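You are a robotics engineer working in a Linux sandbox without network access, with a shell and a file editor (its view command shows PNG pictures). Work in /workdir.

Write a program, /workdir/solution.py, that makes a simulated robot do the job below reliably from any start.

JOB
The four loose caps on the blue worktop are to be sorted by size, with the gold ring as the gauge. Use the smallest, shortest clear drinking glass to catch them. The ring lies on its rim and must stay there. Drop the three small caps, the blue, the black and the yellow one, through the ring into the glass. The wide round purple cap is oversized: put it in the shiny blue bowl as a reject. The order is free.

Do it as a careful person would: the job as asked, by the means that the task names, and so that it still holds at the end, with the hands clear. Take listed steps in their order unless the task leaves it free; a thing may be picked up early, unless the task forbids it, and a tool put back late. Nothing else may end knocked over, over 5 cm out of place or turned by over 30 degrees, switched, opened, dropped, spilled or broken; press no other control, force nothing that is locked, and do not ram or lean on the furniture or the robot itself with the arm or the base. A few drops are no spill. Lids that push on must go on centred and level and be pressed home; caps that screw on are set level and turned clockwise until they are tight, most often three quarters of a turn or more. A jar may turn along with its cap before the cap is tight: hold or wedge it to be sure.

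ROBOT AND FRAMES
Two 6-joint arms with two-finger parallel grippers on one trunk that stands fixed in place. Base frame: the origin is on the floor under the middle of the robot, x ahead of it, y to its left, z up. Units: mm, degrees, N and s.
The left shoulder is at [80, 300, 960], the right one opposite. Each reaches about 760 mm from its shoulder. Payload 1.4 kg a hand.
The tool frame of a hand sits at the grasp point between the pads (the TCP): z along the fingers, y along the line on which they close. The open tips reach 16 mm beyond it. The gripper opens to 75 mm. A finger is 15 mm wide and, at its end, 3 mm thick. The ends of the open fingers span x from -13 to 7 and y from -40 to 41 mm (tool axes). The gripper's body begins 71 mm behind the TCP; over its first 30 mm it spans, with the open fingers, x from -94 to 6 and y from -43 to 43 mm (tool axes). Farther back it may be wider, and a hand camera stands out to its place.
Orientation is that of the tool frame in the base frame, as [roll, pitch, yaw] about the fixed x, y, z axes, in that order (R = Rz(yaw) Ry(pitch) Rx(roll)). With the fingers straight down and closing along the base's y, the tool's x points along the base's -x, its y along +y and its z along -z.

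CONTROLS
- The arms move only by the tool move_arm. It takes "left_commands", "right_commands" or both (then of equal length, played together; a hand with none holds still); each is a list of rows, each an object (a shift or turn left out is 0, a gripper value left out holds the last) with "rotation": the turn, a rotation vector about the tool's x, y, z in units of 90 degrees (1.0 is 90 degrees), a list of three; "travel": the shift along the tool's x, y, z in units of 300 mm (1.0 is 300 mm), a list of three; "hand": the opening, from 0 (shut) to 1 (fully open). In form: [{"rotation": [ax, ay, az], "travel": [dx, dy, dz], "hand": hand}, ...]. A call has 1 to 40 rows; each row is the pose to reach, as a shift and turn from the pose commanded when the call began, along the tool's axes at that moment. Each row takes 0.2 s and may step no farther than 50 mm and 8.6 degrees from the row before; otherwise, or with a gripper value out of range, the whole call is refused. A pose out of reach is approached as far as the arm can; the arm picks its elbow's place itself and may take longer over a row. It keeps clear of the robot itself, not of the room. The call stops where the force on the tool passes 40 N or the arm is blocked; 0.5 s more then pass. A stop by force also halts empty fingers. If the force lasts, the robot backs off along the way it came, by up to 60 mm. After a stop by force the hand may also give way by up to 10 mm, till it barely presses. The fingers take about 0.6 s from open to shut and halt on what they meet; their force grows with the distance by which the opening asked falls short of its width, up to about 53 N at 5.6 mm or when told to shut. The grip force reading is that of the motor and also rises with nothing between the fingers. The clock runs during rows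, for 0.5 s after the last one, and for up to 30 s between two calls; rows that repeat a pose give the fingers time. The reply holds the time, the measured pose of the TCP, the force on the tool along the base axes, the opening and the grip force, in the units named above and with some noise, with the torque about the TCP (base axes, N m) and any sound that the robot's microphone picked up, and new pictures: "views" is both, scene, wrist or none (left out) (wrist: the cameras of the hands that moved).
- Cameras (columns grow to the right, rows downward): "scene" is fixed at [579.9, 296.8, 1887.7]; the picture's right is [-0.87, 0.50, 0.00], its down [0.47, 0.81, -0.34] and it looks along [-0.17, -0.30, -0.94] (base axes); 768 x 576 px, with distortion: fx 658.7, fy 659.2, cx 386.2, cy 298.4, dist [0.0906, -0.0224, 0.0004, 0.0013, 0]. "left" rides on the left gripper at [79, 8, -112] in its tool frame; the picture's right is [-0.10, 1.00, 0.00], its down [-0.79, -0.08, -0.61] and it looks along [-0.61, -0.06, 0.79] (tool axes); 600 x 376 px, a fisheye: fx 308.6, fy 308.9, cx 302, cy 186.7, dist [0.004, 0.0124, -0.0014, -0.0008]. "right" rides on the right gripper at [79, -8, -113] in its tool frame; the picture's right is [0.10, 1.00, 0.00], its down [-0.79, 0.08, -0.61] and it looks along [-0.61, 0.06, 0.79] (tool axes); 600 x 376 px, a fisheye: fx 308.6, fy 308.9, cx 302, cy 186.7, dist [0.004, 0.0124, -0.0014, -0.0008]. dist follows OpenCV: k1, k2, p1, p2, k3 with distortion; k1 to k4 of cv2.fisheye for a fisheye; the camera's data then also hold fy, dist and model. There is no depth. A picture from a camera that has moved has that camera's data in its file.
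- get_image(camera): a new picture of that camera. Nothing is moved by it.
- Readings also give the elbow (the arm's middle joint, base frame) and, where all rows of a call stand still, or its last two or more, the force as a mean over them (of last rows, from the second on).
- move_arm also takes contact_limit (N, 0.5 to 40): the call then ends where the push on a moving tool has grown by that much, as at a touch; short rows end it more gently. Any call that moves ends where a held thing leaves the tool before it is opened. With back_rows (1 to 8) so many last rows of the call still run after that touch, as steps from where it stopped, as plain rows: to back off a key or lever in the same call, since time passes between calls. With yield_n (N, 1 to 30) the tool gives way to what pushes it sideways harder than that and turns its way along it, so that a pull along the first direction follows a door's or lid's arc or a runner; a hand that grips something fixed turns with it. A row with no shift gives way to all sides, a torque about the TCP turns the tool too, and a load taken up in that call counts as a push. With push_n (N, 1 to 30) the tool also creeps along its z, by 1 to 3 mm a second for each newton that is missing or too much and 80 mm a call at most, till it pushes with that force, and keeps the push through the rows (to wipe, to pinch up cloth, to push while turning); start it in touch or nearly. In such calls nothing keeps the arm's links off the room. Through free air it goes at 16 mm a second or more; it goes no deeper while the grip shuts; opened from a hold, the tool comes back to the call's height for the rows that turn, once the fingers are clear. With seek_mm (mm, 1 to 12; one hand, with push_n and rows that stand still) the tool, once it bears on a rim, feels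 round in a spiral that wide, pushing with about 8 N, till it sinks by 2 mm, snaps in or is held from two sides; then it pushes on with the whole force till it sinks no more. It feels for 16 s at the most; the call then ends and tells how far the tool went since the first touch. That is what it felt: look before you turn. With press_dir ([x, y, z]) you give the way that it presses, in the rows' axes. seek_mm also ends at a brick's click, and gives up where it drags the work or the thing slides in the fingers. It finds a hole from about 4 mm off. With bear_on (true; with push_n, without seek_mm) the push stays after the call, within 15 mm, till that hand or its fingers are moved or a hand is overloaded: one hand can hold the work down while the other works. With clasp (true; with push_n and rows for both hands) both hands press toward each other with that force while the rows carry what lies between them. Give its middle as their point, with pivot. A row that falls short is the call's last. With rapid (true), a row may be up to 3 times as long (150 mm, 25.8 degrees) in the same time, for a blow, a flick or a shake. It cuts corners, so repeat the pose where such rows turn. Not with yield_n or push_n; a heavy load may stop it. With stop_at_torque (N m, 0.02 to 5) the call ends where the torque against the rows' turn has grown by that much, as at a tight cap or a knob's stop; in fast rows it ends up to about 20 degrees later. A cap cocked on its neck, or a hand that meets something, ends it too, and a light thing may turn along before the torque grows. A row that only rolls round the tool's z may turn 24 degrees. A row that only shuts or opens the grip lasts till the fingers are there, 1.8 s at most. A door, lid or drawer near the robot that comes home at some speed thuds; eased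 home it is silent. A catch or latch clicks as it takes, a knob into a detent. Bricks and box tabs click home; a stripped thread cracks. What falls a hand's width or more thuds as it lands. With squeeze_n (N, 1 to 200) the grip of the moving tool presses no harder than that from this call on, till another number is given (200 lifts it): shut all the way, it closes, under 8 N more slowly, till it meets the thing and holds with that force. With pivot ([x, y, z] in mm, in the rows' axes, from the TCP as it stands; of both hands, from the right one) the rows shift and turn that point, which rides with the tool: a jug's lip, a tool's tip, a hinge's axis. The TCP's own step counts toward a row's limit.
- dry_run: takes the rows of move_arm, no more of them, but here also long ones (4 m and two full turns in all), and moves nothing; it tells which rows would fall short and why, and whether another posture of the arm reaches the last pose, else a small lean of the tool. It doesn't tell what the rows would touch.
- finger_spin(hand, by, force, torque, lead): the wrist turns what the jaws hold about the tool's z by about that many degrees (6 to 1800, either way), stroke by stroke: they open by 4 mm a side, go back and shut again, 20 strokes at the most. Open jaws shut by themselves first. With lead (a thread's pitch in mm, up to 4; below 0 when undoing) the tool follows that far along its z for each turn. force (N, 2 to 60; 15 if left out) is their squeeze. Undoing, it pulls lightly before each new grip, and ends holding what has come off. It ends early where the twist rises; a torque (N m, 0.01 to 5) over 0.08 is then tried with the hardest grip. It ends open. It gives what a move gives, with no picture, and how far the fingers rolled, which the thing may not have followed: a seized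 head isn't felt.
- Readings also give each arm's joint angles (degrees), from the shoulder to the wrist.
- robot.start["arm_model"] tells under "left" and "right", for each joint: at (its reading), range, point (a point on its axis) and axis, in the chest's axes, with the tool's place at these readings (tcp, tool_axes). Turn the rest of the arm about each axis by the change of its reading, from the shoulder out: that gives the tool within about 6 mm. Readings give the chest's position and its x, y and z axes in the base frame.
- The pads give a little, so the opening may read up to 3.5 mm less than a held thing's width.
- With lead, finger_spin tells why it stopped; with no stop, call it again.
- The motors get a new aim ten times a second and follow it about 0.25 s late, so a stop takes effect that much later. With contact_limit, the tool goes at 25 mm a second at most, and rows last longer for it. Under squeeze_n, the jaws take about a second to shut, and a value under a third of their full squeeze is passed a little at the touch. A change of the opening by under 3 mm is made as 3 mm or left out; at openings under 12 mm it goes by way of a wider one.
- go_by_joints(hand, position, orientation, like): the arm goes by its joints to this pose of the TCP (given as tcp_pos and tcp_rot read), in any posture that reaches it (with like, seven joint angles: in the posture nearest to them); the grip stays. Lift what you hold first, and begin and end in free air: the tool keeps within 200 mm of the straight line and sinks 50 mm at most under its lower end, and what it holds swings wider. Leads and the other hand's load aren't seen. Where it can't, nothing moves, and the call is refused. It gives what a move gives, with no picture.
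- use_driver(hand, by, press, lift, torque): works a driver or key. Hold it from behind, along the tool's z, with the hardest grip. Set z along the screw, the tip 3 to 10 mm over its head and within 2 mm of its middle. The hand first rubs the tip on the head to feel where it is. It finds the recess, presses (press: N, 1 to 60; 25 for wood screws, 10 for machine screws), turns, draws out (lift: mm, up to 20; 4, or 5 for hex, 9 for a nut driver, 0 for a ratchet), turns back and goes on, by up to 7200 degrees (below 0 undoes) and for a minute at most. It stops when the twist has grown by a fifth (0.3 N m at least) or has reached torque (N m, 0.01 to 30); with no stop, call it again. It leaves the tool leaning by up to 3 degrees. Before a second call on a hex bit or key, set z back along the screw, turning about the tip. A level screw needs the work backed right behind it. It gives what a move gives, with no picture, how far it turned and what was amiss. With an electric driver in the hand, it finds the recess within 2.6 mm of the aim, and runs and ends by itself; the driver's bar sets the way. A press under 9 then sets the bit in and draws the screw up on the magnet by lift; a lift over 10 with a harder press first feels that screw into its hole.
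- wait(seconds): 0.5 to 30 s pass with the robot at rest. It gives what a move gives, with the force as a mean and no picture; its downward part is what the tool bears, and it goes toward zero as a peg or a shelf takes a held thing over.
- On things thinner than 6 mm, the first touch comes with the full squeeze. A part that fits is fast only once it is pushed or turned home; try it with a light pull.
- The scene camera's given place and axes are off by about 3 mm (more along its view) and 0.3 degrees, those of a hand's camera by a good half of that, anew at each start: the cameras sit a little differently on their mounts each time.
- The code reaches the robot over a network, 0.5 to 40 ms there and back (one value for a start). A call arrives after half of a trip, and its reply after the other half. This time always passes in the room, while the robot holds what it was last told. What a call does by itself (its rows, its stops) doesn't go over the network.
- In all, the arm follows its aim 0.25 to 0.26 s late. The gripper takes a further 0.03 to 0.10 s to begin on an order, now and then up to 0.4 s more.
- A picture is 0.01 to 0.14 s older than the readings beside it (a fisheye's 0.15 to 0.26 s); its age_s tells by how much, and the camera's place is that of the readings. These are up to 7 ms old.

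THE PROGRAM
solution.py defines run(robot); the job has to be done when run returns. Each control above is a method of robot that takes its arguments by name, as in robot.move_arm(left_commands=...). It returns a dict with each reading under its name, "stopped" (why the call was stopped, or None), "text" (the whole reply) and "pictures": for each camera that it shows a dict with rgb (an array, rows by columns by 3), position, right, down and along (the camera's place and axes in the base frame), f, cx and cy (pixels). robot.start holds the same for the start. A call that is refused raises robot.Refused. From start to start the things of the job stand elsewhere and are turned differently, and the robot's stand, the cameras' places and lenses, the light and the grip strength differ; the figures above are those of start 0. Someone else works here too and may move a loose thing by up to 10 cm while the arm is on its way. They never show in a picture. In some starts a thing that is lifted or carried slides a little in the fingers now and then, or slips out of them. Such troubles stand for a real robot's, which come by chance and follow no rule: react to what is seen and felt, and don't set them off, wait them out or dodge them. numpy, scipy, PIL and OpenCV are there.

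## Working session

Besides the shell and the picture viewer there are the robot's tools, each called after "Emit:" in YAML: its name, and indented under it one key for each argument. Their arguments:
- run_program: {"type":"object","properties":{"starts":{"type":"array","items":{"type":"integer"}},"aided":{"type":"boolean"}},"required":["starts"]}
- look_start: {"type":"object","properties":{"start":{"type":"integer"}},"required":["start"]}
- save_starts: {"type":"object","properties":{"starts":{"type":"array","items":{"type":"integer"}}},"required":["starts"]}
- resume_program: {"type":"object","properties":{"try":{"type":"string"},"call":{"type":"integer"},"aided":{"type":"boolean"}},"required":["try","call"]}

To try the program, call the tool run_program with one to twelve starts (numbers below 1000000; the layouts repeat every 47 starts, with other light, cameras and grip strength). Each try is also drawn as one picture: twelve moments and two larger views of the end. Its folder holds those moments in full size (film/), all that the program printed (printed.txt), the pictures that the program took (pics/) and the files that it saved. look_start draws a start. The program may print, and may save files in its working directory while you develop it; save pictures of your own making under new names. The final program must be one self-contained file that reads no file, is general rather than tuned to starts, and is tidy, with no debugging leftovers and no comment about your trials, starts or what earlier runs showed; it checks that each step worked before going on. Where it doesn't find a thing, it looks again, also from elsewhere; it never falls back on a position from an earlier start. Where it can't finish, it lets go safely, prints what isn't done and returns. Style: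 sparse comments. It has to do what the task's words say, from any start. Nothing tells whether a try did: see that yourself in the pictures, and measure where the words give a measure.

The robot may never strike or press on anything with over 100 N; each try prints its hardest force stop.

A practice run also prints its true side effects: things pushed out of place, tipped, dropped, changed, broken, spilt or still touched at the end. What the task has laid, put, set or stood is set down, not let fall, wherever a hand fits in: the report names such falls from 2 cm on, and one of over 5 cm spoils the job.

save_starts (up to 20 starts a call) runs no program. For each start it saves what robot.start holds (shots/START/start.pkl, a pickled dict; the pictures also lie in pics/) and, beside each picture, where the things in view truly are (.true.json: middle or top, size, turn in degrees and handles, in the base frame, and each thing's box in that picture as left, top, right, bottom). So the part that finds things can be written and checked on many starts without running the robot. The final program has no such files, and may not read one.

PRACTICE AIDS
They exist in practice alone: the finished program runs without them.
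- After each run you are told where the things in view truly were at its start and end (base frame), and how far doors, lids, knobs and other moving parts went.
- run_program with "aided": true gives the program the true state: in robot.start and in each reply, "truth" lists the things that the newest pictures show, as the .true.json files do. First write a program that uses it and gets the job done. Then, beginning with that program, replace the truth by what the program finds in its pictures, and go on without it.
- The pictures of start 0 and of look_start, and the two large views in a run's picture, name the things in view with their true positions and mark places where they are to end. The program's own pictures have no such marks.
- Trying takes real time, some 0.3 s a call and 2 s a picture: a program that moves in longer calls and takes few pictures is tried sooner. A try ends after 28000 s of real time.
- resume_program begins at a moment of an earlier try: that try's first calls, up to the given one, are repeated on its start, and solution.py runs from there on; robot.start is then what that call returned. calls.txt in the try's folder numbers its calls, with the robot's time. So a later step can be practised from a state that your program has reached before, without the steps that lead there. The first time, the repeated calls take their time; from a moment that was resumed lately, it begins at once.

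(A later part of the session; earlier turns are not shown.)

```bash
cd /workdir && cat build.sh && cat src/a_vision.py
```

```text
#!/bin/bash
cd /workdir
cat src/a_vision.py src/b_plan.py src/c_job.py > solution.py
[ "$1" = final ] || cat src/z_debug.py >> solution.py
python3 -c "import solution"
"""Drop the three small caps through the gold ring into the glass; put the purple cap in the bowl.

The scene camera finds the things. A hand finds its own true pose by matching the worktop's speckle
in its camera with the scene picture, and checks each target itself before it grips or lets go.
Units are mm and degrees.
"""
import copy
from dataclasses import dataclass, field
from functools import lru_cache
from itertools import product

import cv2
import numpy as np
from scipy.ndimage import map_coordinates, maximum_filter
from scipy.optimize import least_squares
from scipy.spatial.transform import Rotation

UP = np.array([0.0, 0.0, 1.0])
WORKTOP = 914.0
RING_TOP = WORKTOP + 106
AREA = (400.0, -520.0, 440, 1020)  # mapped part of the room: first x, first y, length, width

# Radius, half height, and height of the middle when upright.
SIZES = {
    "ring": (35.5, 8, RING_TOP - 8),
    "bowl": (69.5, 28, WORKTOP + 28),
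    "yellow": (19, 9, WORKTOP + 9),
    "black": (13.5, 9, WORKTOP + 9),
    "blue": (15.5, 9, WORKTOP + 9),
    "purple": (28.4, 20, WORKTOP + 20),
}
GOAL = {"yellow": "ring", "black": "ring", "blue": "ring", "purple": "bowl"}
FLAT = np.eye(3)[:2]


def unit(v):
    return v / np.maximum(np.linalg.norm(v, axis=-1, keepdims=True), 1e-9)


def ramp(x, zero, one):
    return np.clip((x - zero) / (one - zero), 0, 1)


def turn(vector):
    return Rotation.from_rotvec(vector, degrees=True).as_matrix()


def level(angle):
    return np.array([np.cos(np.radians(angle)), np.sin(np.radians(angle)), 0.0])


def sample(image, pixels):
    return map_coordinates(image, [pixels[..., 1], pixels[..., 0]], order=1, cval=np.nan)


def circle(centre, axis, radius):
    a = unit(np.cross(axis, UP if abs(axis[2]) < 0.7 else level(0)))
    angles = np.linspace(0, 2 * np.pi, 48, endpoint=False)[:, None]
    return centre + radius * (np.cos(angles) * a + np.sin(angles) * np.cross(axis, a))


@dataclass
class Thing:
    name: str
    centre: np.ndarray
    axis: np.ndarray = field(default_factory=UP.copy)
    score: float = 0.0

    @property
    def radius(self):
        return SIZES[self.name][0]

    @property
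    def half_height(self):
        return SIZES[self.name][1]

    @property
    def lying(self):
        return abs(self.axis[2]) < 0.7

    def points(self):
        r, h = self.radius, self.half_height
        profile = {"ring": [(r, -h), (r, h)], "bowl": [(30, -h), (48.5, -14), (59, 3), (r, h)]}
        return np.vstack([circle(self.centre + height * self.axis, self.axis, radius)
                          for radius, height in profile.get(self.name, [(r, -h), (r, h - 2), (r - 2, h)])])

    def apart(self, other):
        return float(np.linalg.norm((self.centre - other.centre)[:2]))


class View:
    """A picture with its camera."""

    def __init__(self, picture):
        self.position = np.array(picture["position"], float)
        u, _, vt = np.linalg.svd(np.column_stack([picture[k] for k in ("right", "down", "along")]))
        self.axes = u @ vt
        self.focal = np.array([picture["f"], picture.get("fy", picture["f"])])
        self.middle = np.array([picture["cx"], picture["cy"]])
        self.dist = np.array(picture.get("dist", np.zeros(5)), float)
        self.fisheye = picture.get("model") == "fisheye"
        self.log = np.log(cv2.GaussianBlur(picture["rgb"].astype(np.float32), (0, 0), 0.6) + 8)
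        self.white = np.zeros(3)
        self.located = not self.fisheye

    def project(self, points):
        q = (points - self.position) @ self.axes
        k = self.dist
        if self.fisheye:
            r = np.maximum(np.hypot(q[..., 0], q[..., 1]), 1e-9)
            t = np.arctan2(r, q[..., 2])
            scale = t * np.polyval([*k[3::-1], 1], t * t) / r
            return q[..., :2] * scale[..., None] * self.focal + self.middle
        x, y = q[..., 0] / q[..., 2], q[..., 1] / q[..., 2]
        r2 = x * x + y * y
        scale = np.polyval([k[4], k[1], k[0], 1], r2)
        bent = [x * scale + 2 * k[2] * x * y + k[3] * (r2 + 2 * x * x),
                y * scale + 2 * k[3] * x * y + k[2] * (r2 + 2 * y * y)]
        return np.stack(bent, -1) * self.focal + self.middle

    def scale(self, point):
        """Pixels per mm at this point."""
        return self.focal[0] / np.linalg.norm(point - self.position)

    def moved(self, rotation, shift, pivot):
        view = copy.copy(self)
        view.axes = rotation @ self.axes
        view.position = pivot + shift + rotation @ (self.position - pivot)
        return view

    def without(self, thing):
        """This view with a thing blanked out."""
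        view = copy.copy(self)
        hull = cv2.convexHull(self.project(thing.points()).astype(np.int32))
        hidden = cv2.fillConvexPoly(np.zeros(self.log.shape[:2], np.uint8), hull, 1)
        view.log = np.where(cv2.dilate(hidden, np.ones((7, 7)))[..., None], np.nan, self.log)
        return view

    def from_above(self, image, height, step=1):
        """The image laid on a level plane over AREA, and where that plane is well seen."""
        x, y = np.mgrid[0:AREA[2]:step, 0:AREA[3]:step]
        points = np.dstack([x + AREA[0], y + AREA[1], np.full(x.shape, height)])
        u, v = self.project(points).astype(np.float32).transpose(2, 0, 1)
        seen = (u > 2) & (v > 2) & (u < image.shape[1] - 3) & (v < image.shape[0] - 3)
        seen &= unit(self.position - points)[..., 2] > 0.22
        return cv2.remap(image.astype(np.float32), u, v, cv2.INTER_CUBIC), seen

    def speckle(self):
        flat, seen = self.from_above(self.log.mean(2), WORKTOP)
        fine = cv2.GaussianBlur(flat, (0, 0), 0.8) - cv2.GaussianBlur(flat, (0, 0), 3)
        return fine * seen / (np.sqrt(cv2.GaussianBlur(fine * fine, (0, 0), 5)) + 0.004), seen

    def balance(self, worktop_points):
        pixels = self.project(worktop_points)
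        self.white = np.array([np.nanmedian(sample(self.log[..., c], pixels)) for c in range(3)])

    def likeness(self, name):
        """From 0 to 1, how much each pixel has this thing's colour, relative to the worktop's."""
        r, g, b = (self.log - self.white).transpose(2, 0, 1)
        light, warm, green = (r + g + b) / 3, r - b, g - (r + b) / 2
        if name == "yellow":
            return ramp(warm, 0.5, 1.2) * ramp(green, 0.12, 0.32) * ramp(r - g, -0.05, 0.08)
        if name == "black":
            return (ramp(2 * np.minimum(warm, 0.25) - light, 0.05, 0.85)
                    * ramp(warm, 0.55, 0.4) * ramp(abs(green), 0.2, 0.1))
        if name in ("blue", "bowl"):
            return ramp(warm, -0.08, -0.5) * ramp(abs(green), 0.35, 0.2)
        if name == "purple":
            return ramp(green, -0.08, -0.36) * ramp(warm, 0.45, 0.2)
        if name == "ring":
            return ramp(warm, 0.2, 0.55) * ramp(green, 0.01, 0.1) * ramp(green, 0.36, 0.24) * ramp(r - g, 0, 0.08)
        return ((abs(warm) < 0.25) & (abs(green) < 0.1) & (abs(light) < 0.6)).astype(np.float32)


def match_speckle(view, reference, reach, half=13):
    """Worktop points that are matched beyond doubt, each with the pixel of the view at which it shows."""
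    flat, seen = view.speckle()
    reference, pairs = np.pad(reference, reach), []
    for i, j in product(*(range(half, n - half, 10) for n in AREA[2:])):
        patch = np.s_[i - half:i + half + 1, j - half:j + half + 1]
        if not seen[patch].all():
            continue
        around = reference[i - half:i + half + 2 * reach + 1, j - half:j + half + 2 * reach + 1]
        score = cv2.matchTemplate(around, flat[patch], cv2.TM_CCOEFF_NORMED)
        a, b = np.unravel_index(score.argmax(), score.shape)
        best = score[a, b]
        if best < 0.48 or min(a, b) == 0 or max(a, b) == 2 * reach:
            continue
        da, db = ((p - q) / (2 * (p + q - 2 * best) - 1e-9) for p, _, q in (score[a - 1:a + 2, b], score[a, b - 1:b + 2]))
        score[max(a - 3, 0):a + 4, max(b - 3, 0):b + 4] = -1
        if best - score.max() > 0.14:
            pairs.append([[i + a + da - reach, j + b + db - reach, 0], [i, j, 0]])
    pairs = np.reshape(pairs, (-1, 2, 3)) + [AREA[0], AREA[1], WORKTOP]
    return pairs[:, 0], view.project(pairs[:, 1])


def locate(view, reference, pivot):
    """Turn about the pivot and shift that bring the view to its true place, with the points that agree."""
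    x = np.zeros(6)
    for reach in (45, 20, 9, 9):
        points, pixels = match_speckle(view.moved(turn(x[:3]), x[3:], pivot), reference, reach)
        if len(points) < 12:
            return None

        def misfit(x):
            return (view.moved(turn(x[:3]), x[3:], pivot).project(points) - pixels).ravel()

        for loss, scale in (("soft_l1", 1), ("cauchy", 2), ("cauchy", 0.6)):
            x = least_squares(lambda x: np.r_[misfit(x), 0.1 * x], x, loss=loss, f_scale=scale).x
    agree = np.linalg.norm(misfit(x).reshape(-1, 2), axis=1) < 0.7
    if agree.sum() < 45 or agree.mean() < 0.7:
        return None
    return turn(x[:3]), x[3:], points[agree]


def outline(view, thing, count=64):
    """Evenly spread pixels on a thing's outline, their outward normals and the points they show."""
    points = thing.points()
    pixels = view.project(points)
    hull = cv2.convexHull(pixels.astype(np.float32), returnPoints=False).ravel()
    hull = np.r_[hull, hull[0]]
    edges = np.diff(pixels[hull], axis=0)
    along = np.r_[0, np.cumsum(np.linalg.norm(edges, axis=1))]
    at = (np.arange(count) + 0.5) * along[-1] / count
    points = np.column_stack([np.interp(at, along, column) for column in points[hull].T])
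    pixels = view.project(points)
    normals = unit(edges[np.searchsorted(along, at) - 1] @ [[0, -1], [1, 0]])
    normals *= np.sign(np.sum(normals * (pixels - pixels.mean(0)), axis=1))[:, None]
    return pixels, normals, points


def fit(view, like, guess, reach, ways=FLAT, stiffness=0.01):
    """Move a thing along these directions, by about `reach` at most, till its outline lies on the colour's edge."""
    thing, moved, scale = copy.deepcopy(guess), np.zeros(len(ways)), view.scale(guess.centre)
    for span in np.maximum(scale * reach * np.array([1, 1, 0.6, 0.3, 0, 0]), 1.5 + scale):
        pixels, normals, points = outline(view, thing)
        offsets = np.arange(-span, span + 0.1, 0.25)
        across = pixels[:, None] + offsets[:, None] * normals[:, None]
        step = sample(like, across - 1.2 * normals[:, None]) - sample(like, across + 1.2 * normals[:, None])
        shown = ~np.isnan(step).any(1)
        step = np.nan_to_num(step) * shown[:, None]
        edge = offsets[np.argmax(step * (1 - 0.3 * (offsets / span) ** 2), axis=1)]
        strength = ramp(step.max(1), 0.05, 0.3)
        slope = np.column_stack([np.sum((view.project(points + way) - pixels) * normals, axis=1) for way in ways])
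        shift = np.zeros(len(ways))
        for _ in range(6):
            weight = strength / (1 + ((edge - slope @ shift) / (0.3 * span)) ** 2)
            shift = np.linalg.solve(slope.T @ (slope * weight[:, None]) + stiffness * np.eye(len(ways)),
                                    slope.T @ (weight * edge) - stiffness * moved)
        moved += shift
        thing.centre = guess.centre + moved @ ways
    on_edge = strength * ramp(abs(edge - slope @ shift), 1.6 + 0.6 * scale, 0.8 + 0.3 * scale)
    thing.score = float(on_edge.sum() / max(shown.sum(), 0.6 * len(shown)))
    if thing.name in GOAL:
        inner = sample(like, pixels.mean(0) + np.multiply.outer([0.3, 0.55, 0.8], pixels - pixels.mean(0)))
        thing.score *= float(ramp(np.nansum(inner) / max(np.isfinite(inner).sum(), 1), 0.1, 0.45))
    return thing


def fit_any_way_up(view, like, guess, reach):
    """Like fit, but a cap may also lie on its side."""
    radius, _, middle = SIZES[guess.name]
    best = fit(view, like, Thing(guess.name, np.r_[guess.centre[:2], middle]), reach)
    if guess.name in GOAL and best.score < 0.85:
        ray = view.position - guess.centre
        centre = guess.centre + ray * (WORKTOP + radius - guess.centre[2]) / ray[2]
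        lying = max((fit(view, like, Thing(guess.name, centre, level(a)), reach) for a in range(0, 180, 15)),
                    key=lambda thing: thing.score)
        if lying.score > max(best.score + 0.1, 0.65):
            return lying
    return best


def blobs(view, like, name, region):
    """The most likely places of a thing, by a round filter on the view from above."""
    radius, half_height, middle = SIZES[name]
    flat, seen = view.from_above(np.nan_to_num(like), middle + half_height * (name == "bowl"), 2)
    half = int(radius / 2) + 8
    r = 2 * np.hypot(*np.mgrid[-half:half + 1, -half:half + 1])
    inside = (r < radius) & (r > (radius - 8 if name == "ring" else -1))
    outside = (abs(r - radius) < 14) & ~inside
    response = cv2.filter2D(flat * seen, -1, inside / inside.sum() - outside / outside.sum()) * seen * region
    peaks = np.argwhere((response == maximum_filter(response, 9)) & (response > 0.1))
    peaks = sorted(peaks, key=lambda p: -response[tuple(p)])[:6]
    return [Thing(name, np.array([AREA[0] + 2 * i, AREA[1] + 2 * j, middle])) for i, j in peaks]


def colour_inside(view, name, goal):
    """How much of a cap's colour shows in the glass or the bowl, as a share of the cap's own area."""
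    radius, top = (22, WORKTOP + 65) if goal.name == "ring" else (50, WORKTOP + 50)
    ends = [np.r_[goal.centre[:2], height] for height in (WORKTOP + 7, top)]
    pixels = view.project(np.vstack([circle(end, UP, radius) for end in ends]))
    coloured = cv2.morphologyEx((view.likeness(name) > (0.3 if name == "blue" else 0.6)).astype(np.uint8), cv2.MORPH_OPEN, np.ones((5, 5)))
    inside = cv2.fillConvexPoly(np.zeros_like(coloured), cv2.convexHull(pixels.astype(np.int32)), 1)
    return np.sum(coloured & inside) / (np.pi * (SIZES[name][0] * view.scale(ends[0])) ** 2)


def worktop_region(view):
    """Mask of the worktop over AREA, in steps of 2 mm."""
    flat, seen = view.from_above(view.likeness("worktop"), WORKTOP, 2)
    mask = cv2.morphologyEx(((flat > 0.5) & seen).astype(np.uint8), cv2.MORPH_OPEN, np.ones((11, 11)))
    contours, _ = cv2.findContours(mask, cv2.RETR_EXTERNAL, cv2.CHAIN_APPROX_SIMPLE)
    large = [c for c in contours if cv2.contourArea(c) > 0.3 * max(map(cv2.contourArea, contours))]
    return cv2.fillConvexPoly(np.zeros_like(mask), cv2.convexHull(np.vstack(large)), 1)
```

```bash
cd /workdir && cat src/b_plan.py
```

```text
SIDE = {"left": 1, "right": -1}
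CARRY = RING_TOP + 55  # height of the TCP between places
LENS = np.array([79.0, 0.0, -112.0])
SQUEEZE = 25


@dataclass
class Pose:
    position: np.ndarray
    rotation: np.ndarray

    def shifted(self, by):
        return Pose(self.position + by, self.rotation)

    def carry(self, points):
        return self.position + points @ self.rotation.T

    def toward(self, other, share):
        swing = Rotation.from_matrix(other.rotation @ self.rotation.T).as_rotvec(degrees=True)
        return Pose(self.position + share * (other.position - self.position), turn(share * swing) @ self.rotation)

    def gap(self, other):
        """Distance and angle to another pose."""
        swing = Rotation.from_matrix(other.rotation @ self.rotation.T)
        return np.linalg.norm(other.position - self.position), np.degrees(swing.magnitude())


def attitude(heading, tilt, bank=0):
    """Fingers tilted from straight down toward the heading, and banked about it."""
    return turn([0, 0, heading]) @ turn([bank, 0, 0]) @ turn([0, -tilt, 0]) @ np.diag([-1.0, 1, -1])


@lru_cache
def hand_points(opening):
    """Points on the fingers, the gripper's body and its camera, in the tool frame."""
    points = []
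    for z in np.r_[16:-72:-8, -78, -86]:
        back = np.interp(-z, [-16, 0, 45, 60, 71], [-9, -19, -55, -73, -94])
        thick = np.interp(-z, [-16, 20, 71], [3, 9, 24])
        for x, y, side in product(np.linspace(back, 7, 5), (0, thick), (-1, 1)):
            points.append([x, side * (opening / 2 + y), z])
    points += product(np.linspace(-94, 6, 7), np.linspace(-43, 43, 5), (-71, -86, -101))
    points += [[-44, 0, z] + 31 * level(a) for z, a in product((-120, -145, -170), range(0, 360, 45))]
    points += [[x, y, -120] for x, y in product(range(0, 80, 12), (-10, 10))]
    cube = np.array(list(product((-12, 0, 12), (-21, 0, 21), (-12, 0, 12)))) @ turn([0, -37.6, 0]).T
    return np.vstack([points, cube + [86, 0, -121]])


def bowl_floor(radius):
    return WORKTOP + 6 + 50 * (np.maximum(radius - 25, 0) / 42) ** 2


def clearance(points, things):
    """Smallest distance from the points to any of the things."""
    least = np.inf
    for thing in things:
        out = np.linalg.norm(points[:, :2] - thing.centre[:2], axis=1)
        radius, top = thing.radius, thing.centre[2] + (thing.radius if thing.lying else thing.half_height)
        if thing.name == "bowl":
            r = np.linspace(0, 69, 15)
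            wall = np.hypot(out[:, None] - r, points[:, 2:] - np.minimum(bowl_floor(r), top)).min(1) - 2
            distance = np.where((out < radius) & (points[:, 2] < bowl_floor(out)), -wall, wall)
        else:
            side, over = out - radius - 1.5 - 4 * thing.lying, points[:, 2] - top
            distance = np.where((side > 0) & (over > 0), np.hypot(side, over), np.maximum(side, over))
        least = min(least, distance.min())
    return least


class Trouble(Exception):
    """A step did not work."""


class Arm:
    """One arm, commanded in true poses: what its readings are off by is taken out."""

    def __init__(self, robot, name):
        self.robot, self.name = robot, name
        self.base = np.array([60.0, 300.0 * SIDE[name], 960.0])
        self.reply = robot.start
        self.offset, self.twist = np.zeros(3), np.eye(3)
        self.white = None  # the worktop's colour in this hand's camera, known once it has located itself
        self.held = None  # the cap in the fingers, in the tool frame
        self.command = self.reading

    @property
    def reading(self):
        rotation = Rotation.from_euler("xyz", self.reply[f"{self.name}_tcp_rot"], degrees=True)
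        return Pose(np.array(self.reply[f"{self.name}_tcp_pos"], float), rotation.as_matrix())

    @property
    def pose(self):
        reading = self.reading
        return Pose(reading.position + self.offset, reading.rotation @ self.twist)

    @property
    def opening(self):
        return self.reply[f"{self.name}_grip_width"]

    def as_read(self, pose):
        return Pose(pose.position - self.offset, pose.rotation @ self.twist.T)

    def bearing(self, point):
        return np.degrees(np.arctan2(*(point - self.base)[1::-1]))

    def distance(self, thing):
        return np.linalg.norm((thing.centre - self.base)[:2])

    def slack(self, pose):
        """How far a pose lies within the arm's reach and joint ranges; below 0 it is out of them."""
        pose = self.as_read(pose)
        wrist = pose.carry(np.array([-44.0, 0, -167]))
        tool = turn([0, 0, -self.bearing(wrist)]) @ pose.rotation
        pitch = np.arctan2(tool[0, 2], -tool[2, 2])
        out = np.linalg.norm((wrist - self.base)[:2]) - 20 - 74 * np.sin(pitch)
        up = wrist[2] - self.base[2] + 74 * np.cos(pitch)
        span, upper, fore = np.hypot(out, up), 264.0, 252.3
        slope = np.arctan2(up, out) - np.arccos(min((span ** 2 + fore ** 2 - upper ** 2) / (2 * span * fore), 1))
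        bend, sway, roll = np.degrees([slope - pitch, np.arcsin(tool[1, 2]), np.arctan2(tool[1, 0], tool[1, 1])])
        return min(upper + fore - span, 2 * (88 - abs(bend + 75.8)), 80 - abs(sway), 105 - abs(roll))

    def tilted(self, position, heading, least, slack=8):
        """The pose at this position with the smallest tilt that the arm reaches."""
        poses = (Pose(position, attitude(heading, tilt)) for tilt in np.arange(least, 92, 2))
        return next((pose for pose in poses if self.slack(pose) > slack), None)

    def viewpoint(self, point, swing=0):
        """A pose above everything from which the hand's camera sees this point past the fingers."""
        heading, liked = self.bearing(point) + swing, 14 if self.held else 22
        height = CARRY if self.held else CARRY + 20

        def cost(option):
            back, tilt, pose = option
            ray = unit(point - pose.carry(LENS)) @ pose.rotation
            off = abs(np.degrees(np.arctan2(-ray[0], ray[2])) - liked - 1)
            return off + 0.04 * back + 0.1 * abs(tilt - 36) + 10 * max(6 - self.slack(pose), 0)

        return min(((back, tilt, Pose(np.r_[point[:2], height] - back * level(heading), attitude(heading, tilt)))
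                    for back, tilt in product(range(0, 260, 15), range(18, 54, 2))), key=cost)[2]

    def play(self, aims, step=30, hand=None, rest=2, **options):
        """Command these poses, as read, one after the other in one call."""
        start, path = self.command, [self.command]
        for aim in aims:
            distance, angle = path[-1].gap(aim)
            count = max(1, int(np.ceil(max(distance / step, angle / 5))))
            path += [path[-1].toward(aim, (i + 1) / count) for i in range(count)]
        path = path[1:] + [path[-1]] * rest
        for first in range(0, len(path), 40):
            rows = [{"travel": (start.rotation.T @ (pose.position - start.position) / 300).tolist(),
                     "rotation": (Rotation.from_matrix(start.rotation.T @ pose.rotation).as_rotvec(True) / 90).tolist(),
                     **({} if hand is None else {"hand": float(np.clip(hand / 75, 0, 1))})}
                    for pose in path[first:first + 40]]
            self.reply = self.robot.move_arm(**{f"{self.name}_commands": rows}, **options)
            start = self.command = path[first:first + 40][-1]
            if self.reply["stopped"] or self.command.gap(self.reading)[0] > 25:
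                self.command = self.reading
            self.check_hold()
            if self.reply["stopped"]:
                raise Trouble(self.reply["stopped"])

    def check_hold(self):
        if self.held and self.reply["stopped"]:
            self.reply = {**self.robot.wait(seconds=1.5), "stopped": self.reply["stopped"]}
        if self.held and self.opening < 2 * min(self.held.radius, self.held.half_height) - 6:
            self.held = None
            raise Trouble("it slipped out of the fingers")

    def go(self, *poses, **options):
        self.play([self.as_read(pose) for pose in poses], **options)

    def settle(self, pose, within=1.5):
        """Creep to a nearby pose, making up for what the joints' friction leaves."""
        for _ in range(6):
            aim, now = self.as_read(pose), self.reading
            left = aim.position - now.position
            if np.linalg.norm(left * [1, 1, 0.7]) < within:
                break
            left[2] *= 1.5 if left[2] > 0 else 0.8
            rotation = aim.rotation @ now.rotation.T @ self.command.rotation
            self.play([Pose(self.command.position + left, rotation)], step=3, rest=1)

    def close(self):
        self.play([self.command], hand=0, rest=3, squeeze_n=SQUEEZE)

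    def let_go(self):
        self.held = None
        self.play([self.command], hand=self.opening + 13, rest=3)

    def rise(self):
        """Up and a little back, to the height for carrying."""
        pose = self.pose
        if pose.position[2] < CARRY - 15:
            heading = self.bearing(pose.position)
            top = np.r_[pose.position[:2], CARRY] - 40 * level(heading)
            tilt = np.degrees(np.arccos(-pose.rotation[2, 2]))
            self.go(pose.shifted(40 * UP - 12 * level(heading)),
                    self.tilted(top, heading, tilt, 0) or Pose(top, pose.rotation), step=20)

    def withdraw(self):
        self.rise()
        self.go(Pose(np.array([300.0, 330.0 * SIDE[self.name], CARRY + 20]), attitude(0, 35)), step=40)


@dataclass
class Grasp:
    at: Pose
    hover: Pose
    above: Pose
    opening: float
    width: float
    tilt: float


def fingertip_pose(contact, rotation):
    """The pose that brings the fingers' lowest corner to this point."""
    return Pose(contact - rotation @ [7, 0, 16], rotation)


def plan_grasp(arm, cap, obstacles, liked_tilt):
    """The reachable grasp, with its way in and out, that keeps best clear of the other things."""
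    bearing = arm.bearing(cap.centre)
    ways = [(swing, 2 * cap.radius) for swing in range(-64, 65, 8)]
    if cap.lying:
        along = np.degrees(np.arctan2(cap.axis[1], cap.axis[0])) - bearing
        ways = [((along + side + 90) % 180 - 90, width)
                for side, width in ((0, 2 * cap.radius), (90, 2 * cap.half_height))]
    options = sorted((0.08 * abs(swing) + 0.003 * swing ** 2 + 0.25 * abs(tilt - liked_tilt) + 0.4 * abs(bank)
                      + 0.5 * (21 - spare), bearing + swing, width, min(width + spare, 75), tilt, bank)
                     for (swing, width), spare, tilt, bank
                     in product(ways, (21, 13), range(20, 57, 3), (0, -7, 7, -14, 14)))
    low = cap.centre[2] - 6 if cap.lying else cap.centre[2] + cap.half_height - 22
    best, least_cost = None, np.inf
    for cost, heading, width, opening, tilt, bank in options:
        if cost > least_cost:
            break
        ahead, height = level(heading), max(WORKTOP + 4 + opening / 2 * np.sin(np.radians(abs(bank))), low)
        at = fingertip_pose(np.r_[cap.centre[:2], height] - 2 * ahead, attitude(heading, tilt, bank))
        hovers = (at.shifted(55 * UP - back * ahead) for back in (20, 35, 50))
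        hover = next((pose for pose in hovers if arm.slack(pose) > 4), None)
        above = hover and arm.tilted(np.r_[hover.position[:2], CARRY], heading, tilt)
        if above is None or arm.slack(at) < 2:
            continue
        hand = hand_points(opening)
        camera_room = at.carry(hand[hand[:, 2] < -100])[:, 2].min() - WORKTOP
        path = [a.toward(b, share) for a, b in ((at, hover), (hover, above)) for share in (0, 0.25, 0.5, 0.75)]
        room = clearance(np.vstack([pose.carry(hand) for pose in path]), obstacles)
        cost += max(20 - room, 0) ** 2 / 8 + 1.5 * max(14 - camera_room, 0) + max(8 - arm.slack(at), 0)
        if room > 1 and camera_room > 4 and cost < least_cost:
            best, least_cost = Grasp(at, hover, above, opening, width, tilt), cost
    return best


def held_at(pose, held):
    """Where a held cap, given in the tool frame, is when the hand is at this pose."""
    return Thing(held.name, pose.carry(held.centre), pose.rotation @ held.axis)


def plan_drop(arm, ring, liked_tilt):
    """Poses that bring the held cap over the middle of the ring: high over it, close over it, and to let go."""
    heading, held = arm.bearing(ring.centre), arm.held
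    hand = hand_points(2 * held.radius + 13)
    for slack, tilt in product((8, 2), np.arange(liked_tilt, 90, 2)):
        pose = Pose(ring.centre - attitude(heading, tilt) @ held.centre, attitude(heading, tilt))
        lowest = min(held_at(pose, held).points()[:, 2].min(), pose.carry(hand[hand[:, 2] > 0])[:, 2].min())
        at = pose.shifted((ring.centre[2] + ring.half_height + 8 - lowest) * UP)
        if arm.slack(at) > slack:
            above = at.shifted(32 * UP - 25 * level(heading))
            return above, at.toward(above, 0.45), at
    return None


def plan_set_down(arm, bowl, obstacles, liked_tilt):
    """Poses that bring the held cap onto the bowl's floor: high over it, just over the rim, and to let go."""
    bearing, held = arm.bearing(bowl.centre), arm.held
    hand = hand_points(2 * held.radius + 13)
    best, least_cost = None, np.inf
    for short, swing, tilt in product((0, 7, 14, 21, 28), (0, -12, 12, -24, 24), np.arange(liked_tilt, 80, 3)):
        cost = 0.3 * short + 0.1 * abs(swing) + 0.2 * (tilt - liked_tilt)
        if cost > least_cost:
            continue
        rotation, ahead = attitude(bearing + swing, tilt), level(bearing + swing)
        pose = Pose(bowl.centre - short * level(bearing) - rotation @ held.centre, rotation)
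        cap = held_at(pose, held).points()
        pose = pose.shifted(np.max(bowl_floor(np.linalg.norm((cap - bowl.centre)[:, :2], axis=1)) - cap[:, 2]) * UP)
        for lift in range(1, 26, 4):
            at = pose.shifted(lift * UP)
            if arm.slack(at) < 2:
                break
            if (clearance(at.carry(hand), [bowl]) < 4
                    or at.carry(hand[hand[:, 2] < -100])[:, 2].min() < WORKTOP + 8):
                continue
            over = arm.tilted(at.position + 50 * UP - 8 * ahead, bearing + swing, tilt, 2)
            above = arm.tilted(np.r_[at.position[:2], CARRY] - 40 * ahead, bearing + swing, tilt, 4)
            if over and above:
                path = [a.toward(b, share) for a, b in ((at, over), (over, above)) for share in (0, 0.33, 0.66)]
                points = np.vstack([p.carry(hand) for p in path])
                room = clearance(points, obstacles)
                fall = held_at(at, held).centre[2] - bowl_floor(held.radius) - held.half_height
                cost += fall + 1.5 * max(15 - room, 0) + 0.5 * max(8 - arm.slack(at), 0)
                if room > 3 and clearance(points, [bowl]) > 2 and cost < least_cost:
                    best, least_cost = (above, over, at), cost
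            break
    return best
```

```bash
cd /workdir && cat src/c_job.py && cat src/z_debug.py && cat summ.py && ls runs
```

```text
LIKELY = {"ring": 0.5, "bowl": 0.36, "yellow": 0.5, "black": 0.65, "blue": 0.72, "purple": 0.62}
SEARCH = [("right", 600, -130), ("left", 600, 130), ("right", 620, -300), ("left", 620, 300),
          ("right", 540, 20), ("left", 540, -20)]
TRIES = 5


class Job:
    def __init__(self, robot):
        self.robot = robot
        self.arms = {name: Arm(robot, name) for name in SIDE}
        self.things = {}  # where each thing was last seen
        self.mistaken = []  # finds that a closer look did not bear out
        self.done = set()
        self.reference = self.region = None

    def scene(self):
        view = View(self.robot.get_image(camera="scene")["pictures"]["scene"])
        x, y = np.mgrid[520:760:8, -320:320:8]
        view.balance(np.dstack([x, y, np.full(x.shape, WORKTOP)]))
        if self.reference is None:
            self.reference, self.region = view.speckle()[0], worktop_region(view)
        return view

    def look(self, arm):
        """A picture from the hand, which also brings what is known of its true pose up to date."""
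        view = View(self.robot.get_image(camera=arm.name)["pictures"][arm.name])
        reading, pose = arm.reading, arm.pose
        view = view.moved(pose.rotation @ reading.rotation.T, arm.offset, reading.position)
        found = locate(view, self.reference, pose.position)
        if found:
            rotation, shift, points = found
            view = view.moved(rotation, shift, pose.position)
            view.balance(points)
            arm.offset, arm.twist = arm.offset + shift, reading.rotation.T @ rotation @ pose.rotation
            arm.white, view.located = view.white, True
        elif arm.white is not None:
            view.white = arm.white
        return view

    def detect(self, view, name):
        """The best find of a thing in a picture, or None."""
        like, known = view.likeness(name), self.things.get(name)
        guesses = blobs(view, like, name, self.region) + ([known] if known else [])
        finds = [fit_any_way_up(view, like, guess, 7) for guess in guesses]
        near = known or self.things.get(GOAL.get(name))

        def merit(find):
            doubts = sum(wrong.name == name and wrong.apart(find) < 10 for wrong in self.mistaken)
            return find.score - 0.3 * doubts * (not view.fisheye) - (0.0005 * find.apart(near) if near else 0)

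        others = [thing for thing in self.things.values() if thing.name != name and thing.name not in GOAL]
        finds = [find for find in finds if find.score > LIKELY[name] and merit(find) > LIKELY[name] - 0.15
                 and all(find.apart(other) > other.radius for other in others)]
        return max(finds, key=merit, default=None)

    def missing(self):
        held = [arm.held.name for arm in self.arms.values() if arm.held]
        return [name for name in SIZES if name not in (*self.things, *self.done, *held)]

    def survey(self):
        """Find the things from above; for those that don't show there, look from the hands."""
        view = self.scene()
        for name in [*self.things, *self.missing()]:
            find, known = self.detect(view, name), self.things.get(name)
            if find and (not known or find.apart(known) < 15 or find.score > 0.88):
                self.things[name] = find
        for side, x, y in SEARCH:
            arm = self.arms[side]
            if self.missing() and not any(other.held for other in self.arms.values() if other is not arm):
                arm.go(arm.viewpoint(np.array([x, y, WORKTOP])), step=40)
                view = self.look(arm)
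                for name in self.missing():
                    if view.located and (find := self.detect(view, name)):
                        self.things[name] = find
                if not arm.held:
                    arm.withdraw()

    def confirm(self, arm, name):
        """Look at a thing from the hand and tell where it is now."""
        known = self.things[name]
        for swing in (0, 14, -14):
            arm.go(arm.viewpoint(known.centre, swing), step=40)
            view = self.look(arm)
            if view.located and (find := self.detect(view, name)):
                self.things[name] = find
                if find.apart(known) < 25:
                    return find
                known = find
        self.mistaken.append(self.things.pop(name))
        raise Trouble(f"the {name} one is not where it was seen")

    def obstacles(self, name):
        return [thing for thing in self.things.values() if thing.name != name]

    def pick(self, arm, name):
        cap, goal = self.confirm(arm, name), self.things[GOAL[name]]
        grasp = plan_grasp(arm, cap, self.obstacles(name), np.interp(arm.distance(goal), [640, 700], [44, 53]))
        if grasp is None:
            raise Trouble("there is no room to grip it")
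        arm.go(grasp.above, grasp.hover, hand=grasp.opening)
        view = self.look(arm)
        seen = fit(view, view.likeness(name), cap, 6)
        if seen.score < 0.55 or seen.apart(cap) > 7:
            raise Trouble("it has moved")
        at = grasp.at.shifted(seen.centre - cap.centre)
        arm.go(at.toward(grasp.hover, 0.3), step=20)
        arm.settle(at.toward(grasp.hover, 0.15), within=2.5)
        arm.settle(at)
        pose = arm.pose
        arm.close()
        if abs(arm.opening - grasp.width) > 5:
            arm.play([arm.command], hand=grasp.opening, rest=3)
            arm.go(grasp.hover, grasp.above)
            raise Trouble("the grip missed it")
        arm.held = Thing(name, (seen.centre - pose.position) @ pose.rotation * [1, 0, 1], cap.axis @ pose.rotation)
        del self.things[name]
        arm.go(grasp.hover, step=20, rest=0)
        arm.go(grasp.above)
        return grasp

    def deliver(self, arm, tilt):
        name = arm.held.name
        goal = self.confirm(arm, GOAL[name])
        poses = (plan_drop(arm, goal, tilt) if goal.name == "ring"
                 else plan_set_down(arm, goal, self.obstacles(goal.name), tilt))
        if poses is None:
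            raise Trouble(f"the {goal.name} is out of reach")
        above, near, at = poses
        arm.go(above, near, step=20)
        view, pose = self.look(arm), arm.pose
        seen = fit(view, view.likeness(goal.name), goal, 8, np.eye(3), 30 if view.located else 2)
        if seen.score < 0.3 or seen.apart(goal) > 10:
            arm.go(above, step=20)
            raise Trouble(f"the {goal.name} has moved")
        expected = held_at(pose, arm.held)
        cap = fit(view, view.likeness(name), expected, 6, pose.rotation.T[[0, 2]], 2)
        slide = np.minimum(cap.centre - expected.centre, [np.inf, np.inf, 0]) * (cap.score > 0.35)
        at = at.shifted(seen.centre - goal.centre - slide)
        arm.settle(at.toward(near, 0.4), within=2.5)
        arm.settle(at)
        arm.let_go()
        arm.go(near, above, step=20)

    def arrived(self, arm, name):
        goal = self.things[GOAL[name]]
        for swing in (0, 25, -25):
            arm.go(arm.viewpoint(np.r_[goal.centre[:2], WORKTOP + 45], swing))
            if colour_inside(self.look(arm), name, goal) > 0.22:
                return True
        return False

    def sort(self, name):
        """One try at bringing a cap to its place."""
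        ends = self.things[name], self.things[GOAL[name]]
        arm = min(self.arms.values(), key=lambda arm: sum(map(arm.distance, ends)))
        try:
            grasp = self.pick(arm, name)
            for _ in range(3):
                try:
                    self.deliver(arm, grasp.tilt)
                    break
                except Trouble as trouble:
                    if not arm.held:
                        raise
                    print(f"Trouble with the {name} cap: {trouble}")
                    arm.rise()
                    arm.go(grasp.above)
                    self.survey()
                    if GOAL[name] not in self.things:
                        break
            if arm.held:
                arm.go(grasp.above, grasp.hover, grasp.at.shifted(2 * UP), step=20)
                arm.let_go()
            elif self.arrived(arm, name):
                self.done.add(name)
        except Trouble as trouble:
            print(f"Trouble with the {name} cap: {trouble}")
        arm.withdraw()

    def work(self):
        for arm in self.arms.values():
            arm.go(Pose(arm.pose.position + [-15, 0, 105], attitude(0, 5)), step=40, rest=0)
            arm.withdraw()
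        tries = dict.fromkeys(GOAL, 0)
        while True:
            self.survey()
            ready = [name for name in GOAL
                     if name in self.things and GOAL[name] in self.things and tries[name] < TRIES]
            if not ready:
                break
            name = min(ready, key=tries.get)
            self.sort(name)
            tries[name] += 1


def run(robot):
    job = Job(robot)
    job.work()
    left = [name for name in GOAL if name not in job.done]
    print("Not done: " + ", ".join(left) if left else "All four caps are sorted.")


import pickle as _pk, builtins as _bi
np.set_printoptions(precision=1, suppress=True, linewidth=200)
_LOG = []; _TXT = []; _PICS = []; _CALLS = [0]; _MOVES = []; _VIEWS = {}; _DEPTH = [0]; _LAST = {}
def print(*a):
    _TXT.append(' '.join(map(str, a)))
def _t(t): return t and f"{t.name} {t.centre} s={t.score:.2f}{' LYING '+str(t.axis) if t.lying else ''}"
_fit, _run, _init = fit, run, View.__init__
def _vinit(self, picture):
    _init(self, picture); self.index = len(_PICS); _PICS.append(picture)
View.__init__ = _vinit
def _rec(view, guess, out, kind):
    _LOG.append(dict(pic=view.index, name=guess.name, guess=guess.centre, axis=out.axis, out=out.centre, score=out.score, kind=kind))
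def fit(view, like, guess, *a):
    out = _fit(view, like, guess, *a)
    if not _DEPTH[0]:
        _rec(view, guess, out, 'fit'); print('  fit', out.name, out.centre - guess.centre, f's={out.score:.2f}')
    return out
def _wrap(owner, name, after):
    f = owner[name] if isinstance(owner, dict) else getattr(owner, name)
    def g(*a, **k):
        _DEPTH[0] += name in ('detect',)
        try: out = f(*a, **k)
        finally: _DEPTH[0] -= name in ('detect',)
        after(out, *a); return out
    if isinstance(owner, dict): owner[name] = g
    else: setattr(owner, name, g)
def _tilt(p): return round(np.degrees(np.arccos(-p.rotation[2, 2])))
def _view(v): _VIEWS[v.index] = dict(position=v.position, axes=v.axes, white=v.white, located=v.located, call=_CALLS[0], truth=_LAST.get('truth'))
def _looked(v, job, arm):
    _view(v); print(f'pic {v.index} call {_CALLS[0]} {arm.name} {"" if v.located else "NOT LOCATED"} n={_LAST.pop("n", 0)} off', arm.offset, 'at', arm.pose.position.round(), 'tilt', _tilt(arm.pose), 'w', arm.opening)
def _detected(t, job, view, name):
    if t: _rec(view, t, t, 'detect')
    k = job.things.get(name)
    if view.fisheye or not t or not k or k.apart(t) > 3: print('  detect', _t(t) or name + ' NONE', t.centre - k.centre if t and k else '')
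_wrap(Job, 'look', _looked)
_wrap(Job, 'scene', lambda v, job: (_view(v), print(f'pic {v.index} call {_CALLS[0]} scene')))
_wrap(Job, 'detect', _detected)
_wrap(globals(), 'locate', lambda out, *a: out and _LAST.update(n=len(out[2])))
_wrap(globals(), 'colour_inside', lambda out, v, name, goal: (_rec(v, goal, Thing(name, goal.centre, score=out), 'inside'), print('  inside', name, round(out, 2))))
_wrap(globals(), 'plan_grasp', lambda g, arm, cap, obs, *a: print('  grasp', cap.name, g and (g.tilt, round(arm.slack(g.at)), round(clearance(g.at.carry(hand_points(g.opening)), obs)))))
for _n in ('plan_drop', 'plan_set_down'):
    _wrap(globals(), _n, lambda p, arm, goal, *a: print('  plan', p and (_tilt(p[-1]), round(arm.slack(p[-1])), held_at(p[-1], arm.held).centre - goal.centre)))
_wrap(Arm, 'settle', lambda left, arm, pose, *a: print('  settled', arm.pose.position - pose.position, 'call', _CALLS[0]))
_wrap(Arm, 'close', lambda out, arm: print('  closed', arm.opening, arm.reply[arm.name + '_grip_force']))
_wrap(Arm, 'play', lambda out, arm, *a: _MOVES.append((arm.name, arm.command.position, arm.command.rotation, arm.reading.position, arm.reading.rotation, arm.reply[arm.name + '_joint angles'], arm.reply[arm.name + '_contact_force'], _CALLS[0])))
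_SZ = {32: 'blue', 28: 'black', 39: 'yellow', 58: 'purple'}; _TRUE = {}
class _Spy:
    def __init__(s, r): s._r = r; s.start = r.start
    def __getattr__(s, k):
        f = getattr(s._r, k)
        if k == 'Refused': return f
        def g(**kw):
            r = f(**kw); _CALLS[0] += 1
            extra = [l for l in r['text'].split('\n') if l and not l.startswith(('left_', 'right_', 'chest', 'clock', 'taken', 'left joints', 'right joints'))]
            if extra: print('   <', _CALLS[0], k, extra, '>')
            if 'truth' in r and k == 'get_image':
                for t in r['truth']:
                    n = {'jar ring': 'ring', 'cereal bowl': 'bowl', 'drinking glass': 'glass', 'tall tumbler': 'tumbler'}.get(t['name'])
                    if t['name'] == 'lid': n = _SZ[min(_SZ, key=lambda d: abs(d - max(t['size'])))]
                    if n and (n not in _TRUE or np.linalg.norm(np.subtract(_TRUE[n], t['centre'])) > 1.9):
                        _TRUE[n] = t['centre']; print('      TRUE', n, t['centre'], t.get('tilt'))
                _LAST['truth'] = dict(_TRUE)
            return r
        return g
def run(robot):
    try:
        _run(_Spy(robot))
    except Exception:
        import traceback; print(traceback.format_exc()); _bi.print('CRASH')
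    finally:
        open('log.txt', 'w').write('\n'.join(_TXT) + '\n')
        _pk.dump(dict(pics=_PICS, fits=_LOG, views=_VIEWS, moves=_MOVES), open('log.pkl', 'wb'))
        _bi.print('\n'.join(t[:130] for t in _TXT if t.startswith(('Not done', 'All', 'Trouble'))))
import sys,re,glob,numpy as np,collections
np.set_printoptions(precision=2,suppress=True,linewidth=200)
S=collections.defaultdict(list); vec=lambda s:np.array(list(map(float,s.split())))
for f in sorted(sum((glob.glob(f'runs/{a}*/log.txt') for a in sys.argv[1:]),[])):
    run=f.split('/')[1]; T=open(f).read().split('\n'); notes=[]; fish=False; held=False; ns=0
    for i,l in enumerate(T):
        if m:=re.match(r'pic (\d+) call (\d+) (\w+)',l):
            pic=m[1]; fish=m[3]!='scene'
            if fish:
                if 'NOT LOC' in l: notes.append(f'p{pic} unlocated@{l.split("tilt ")[1][:2]}')
                else: S['n'].append(int(re.search(r'n=(\d+)',l)[1]))
                held=False
        elif m:=re.match(r'  detect (\w+) \[(.*?)\] s=([\d.]+)( LYING \[.*?\])? ?(\[(.*?)\])?',l):
            S[('wrist ' if fish else 'scene ')+m[1]].append(float(m[3]))
            if m[4] or (m[6] and np.linalg.norm(vec(m[6]))>3): notes.append(f'p{pic}{"w" if fish else "s"} {m[1]} moved {m[6] and vec(m[6]).round()} {m[4] or ""} s{m[3]}')
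        elif m:=re.match(r'  detect (\w+) NONE',l): notes.append(f'p{pic}{"w" if fish else "s"} no {m[1]}')
        elif m:=re.match(r'  fit (\w+) \[(.*?)\] s=([\d.]+)',l):
            k=('held ' if held else 'fit ')+m[1]; S[k].append(float(m[3])); d=vec(m[2])
            if np.linalg.norm(d)>3: notes.append(f'p{pic} {k} {d.round(1)} s{m[3]}')
            held=m[1] in('ring','bowl')
        elif m:=re.match(r'  inside (\w+) ([\d.]+)',l): S['inside '+m[1]].append(float(m[2]))
        elif m:=re.match(r'  settled \[(.*?)\]',l):
            if 'settled' not in T[i+1]: d=vec(m[1]); S['settle xy'].append(np.hypot(*d[:2])); S['settle z'].append(d[2])
        elif l.startswith(('Trouble','Not done','Traceback')): notes.append(l[:90])
        elif l.startswith('   <') and not re.search(r"\['heard: thud'\]",l): notes.append(l[3:130])
    if notes: print(run,'; '.join(notes))
print(' | '.join(f'{k} {np.percentile(v,[0,50,100])}'.replace('  ',' ') for k,v in sorted(S.items())))
002_start1
005_start2
006_start1
006_start18
006_start33
007_start1
007_start9
008_start12
008_start21
008_start3
008_start30
008_start45
008_start9
009_start12
009_start21
009_start37
009_start4
009_start45
009_start5
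009_start6
009_start7
010_start1
```

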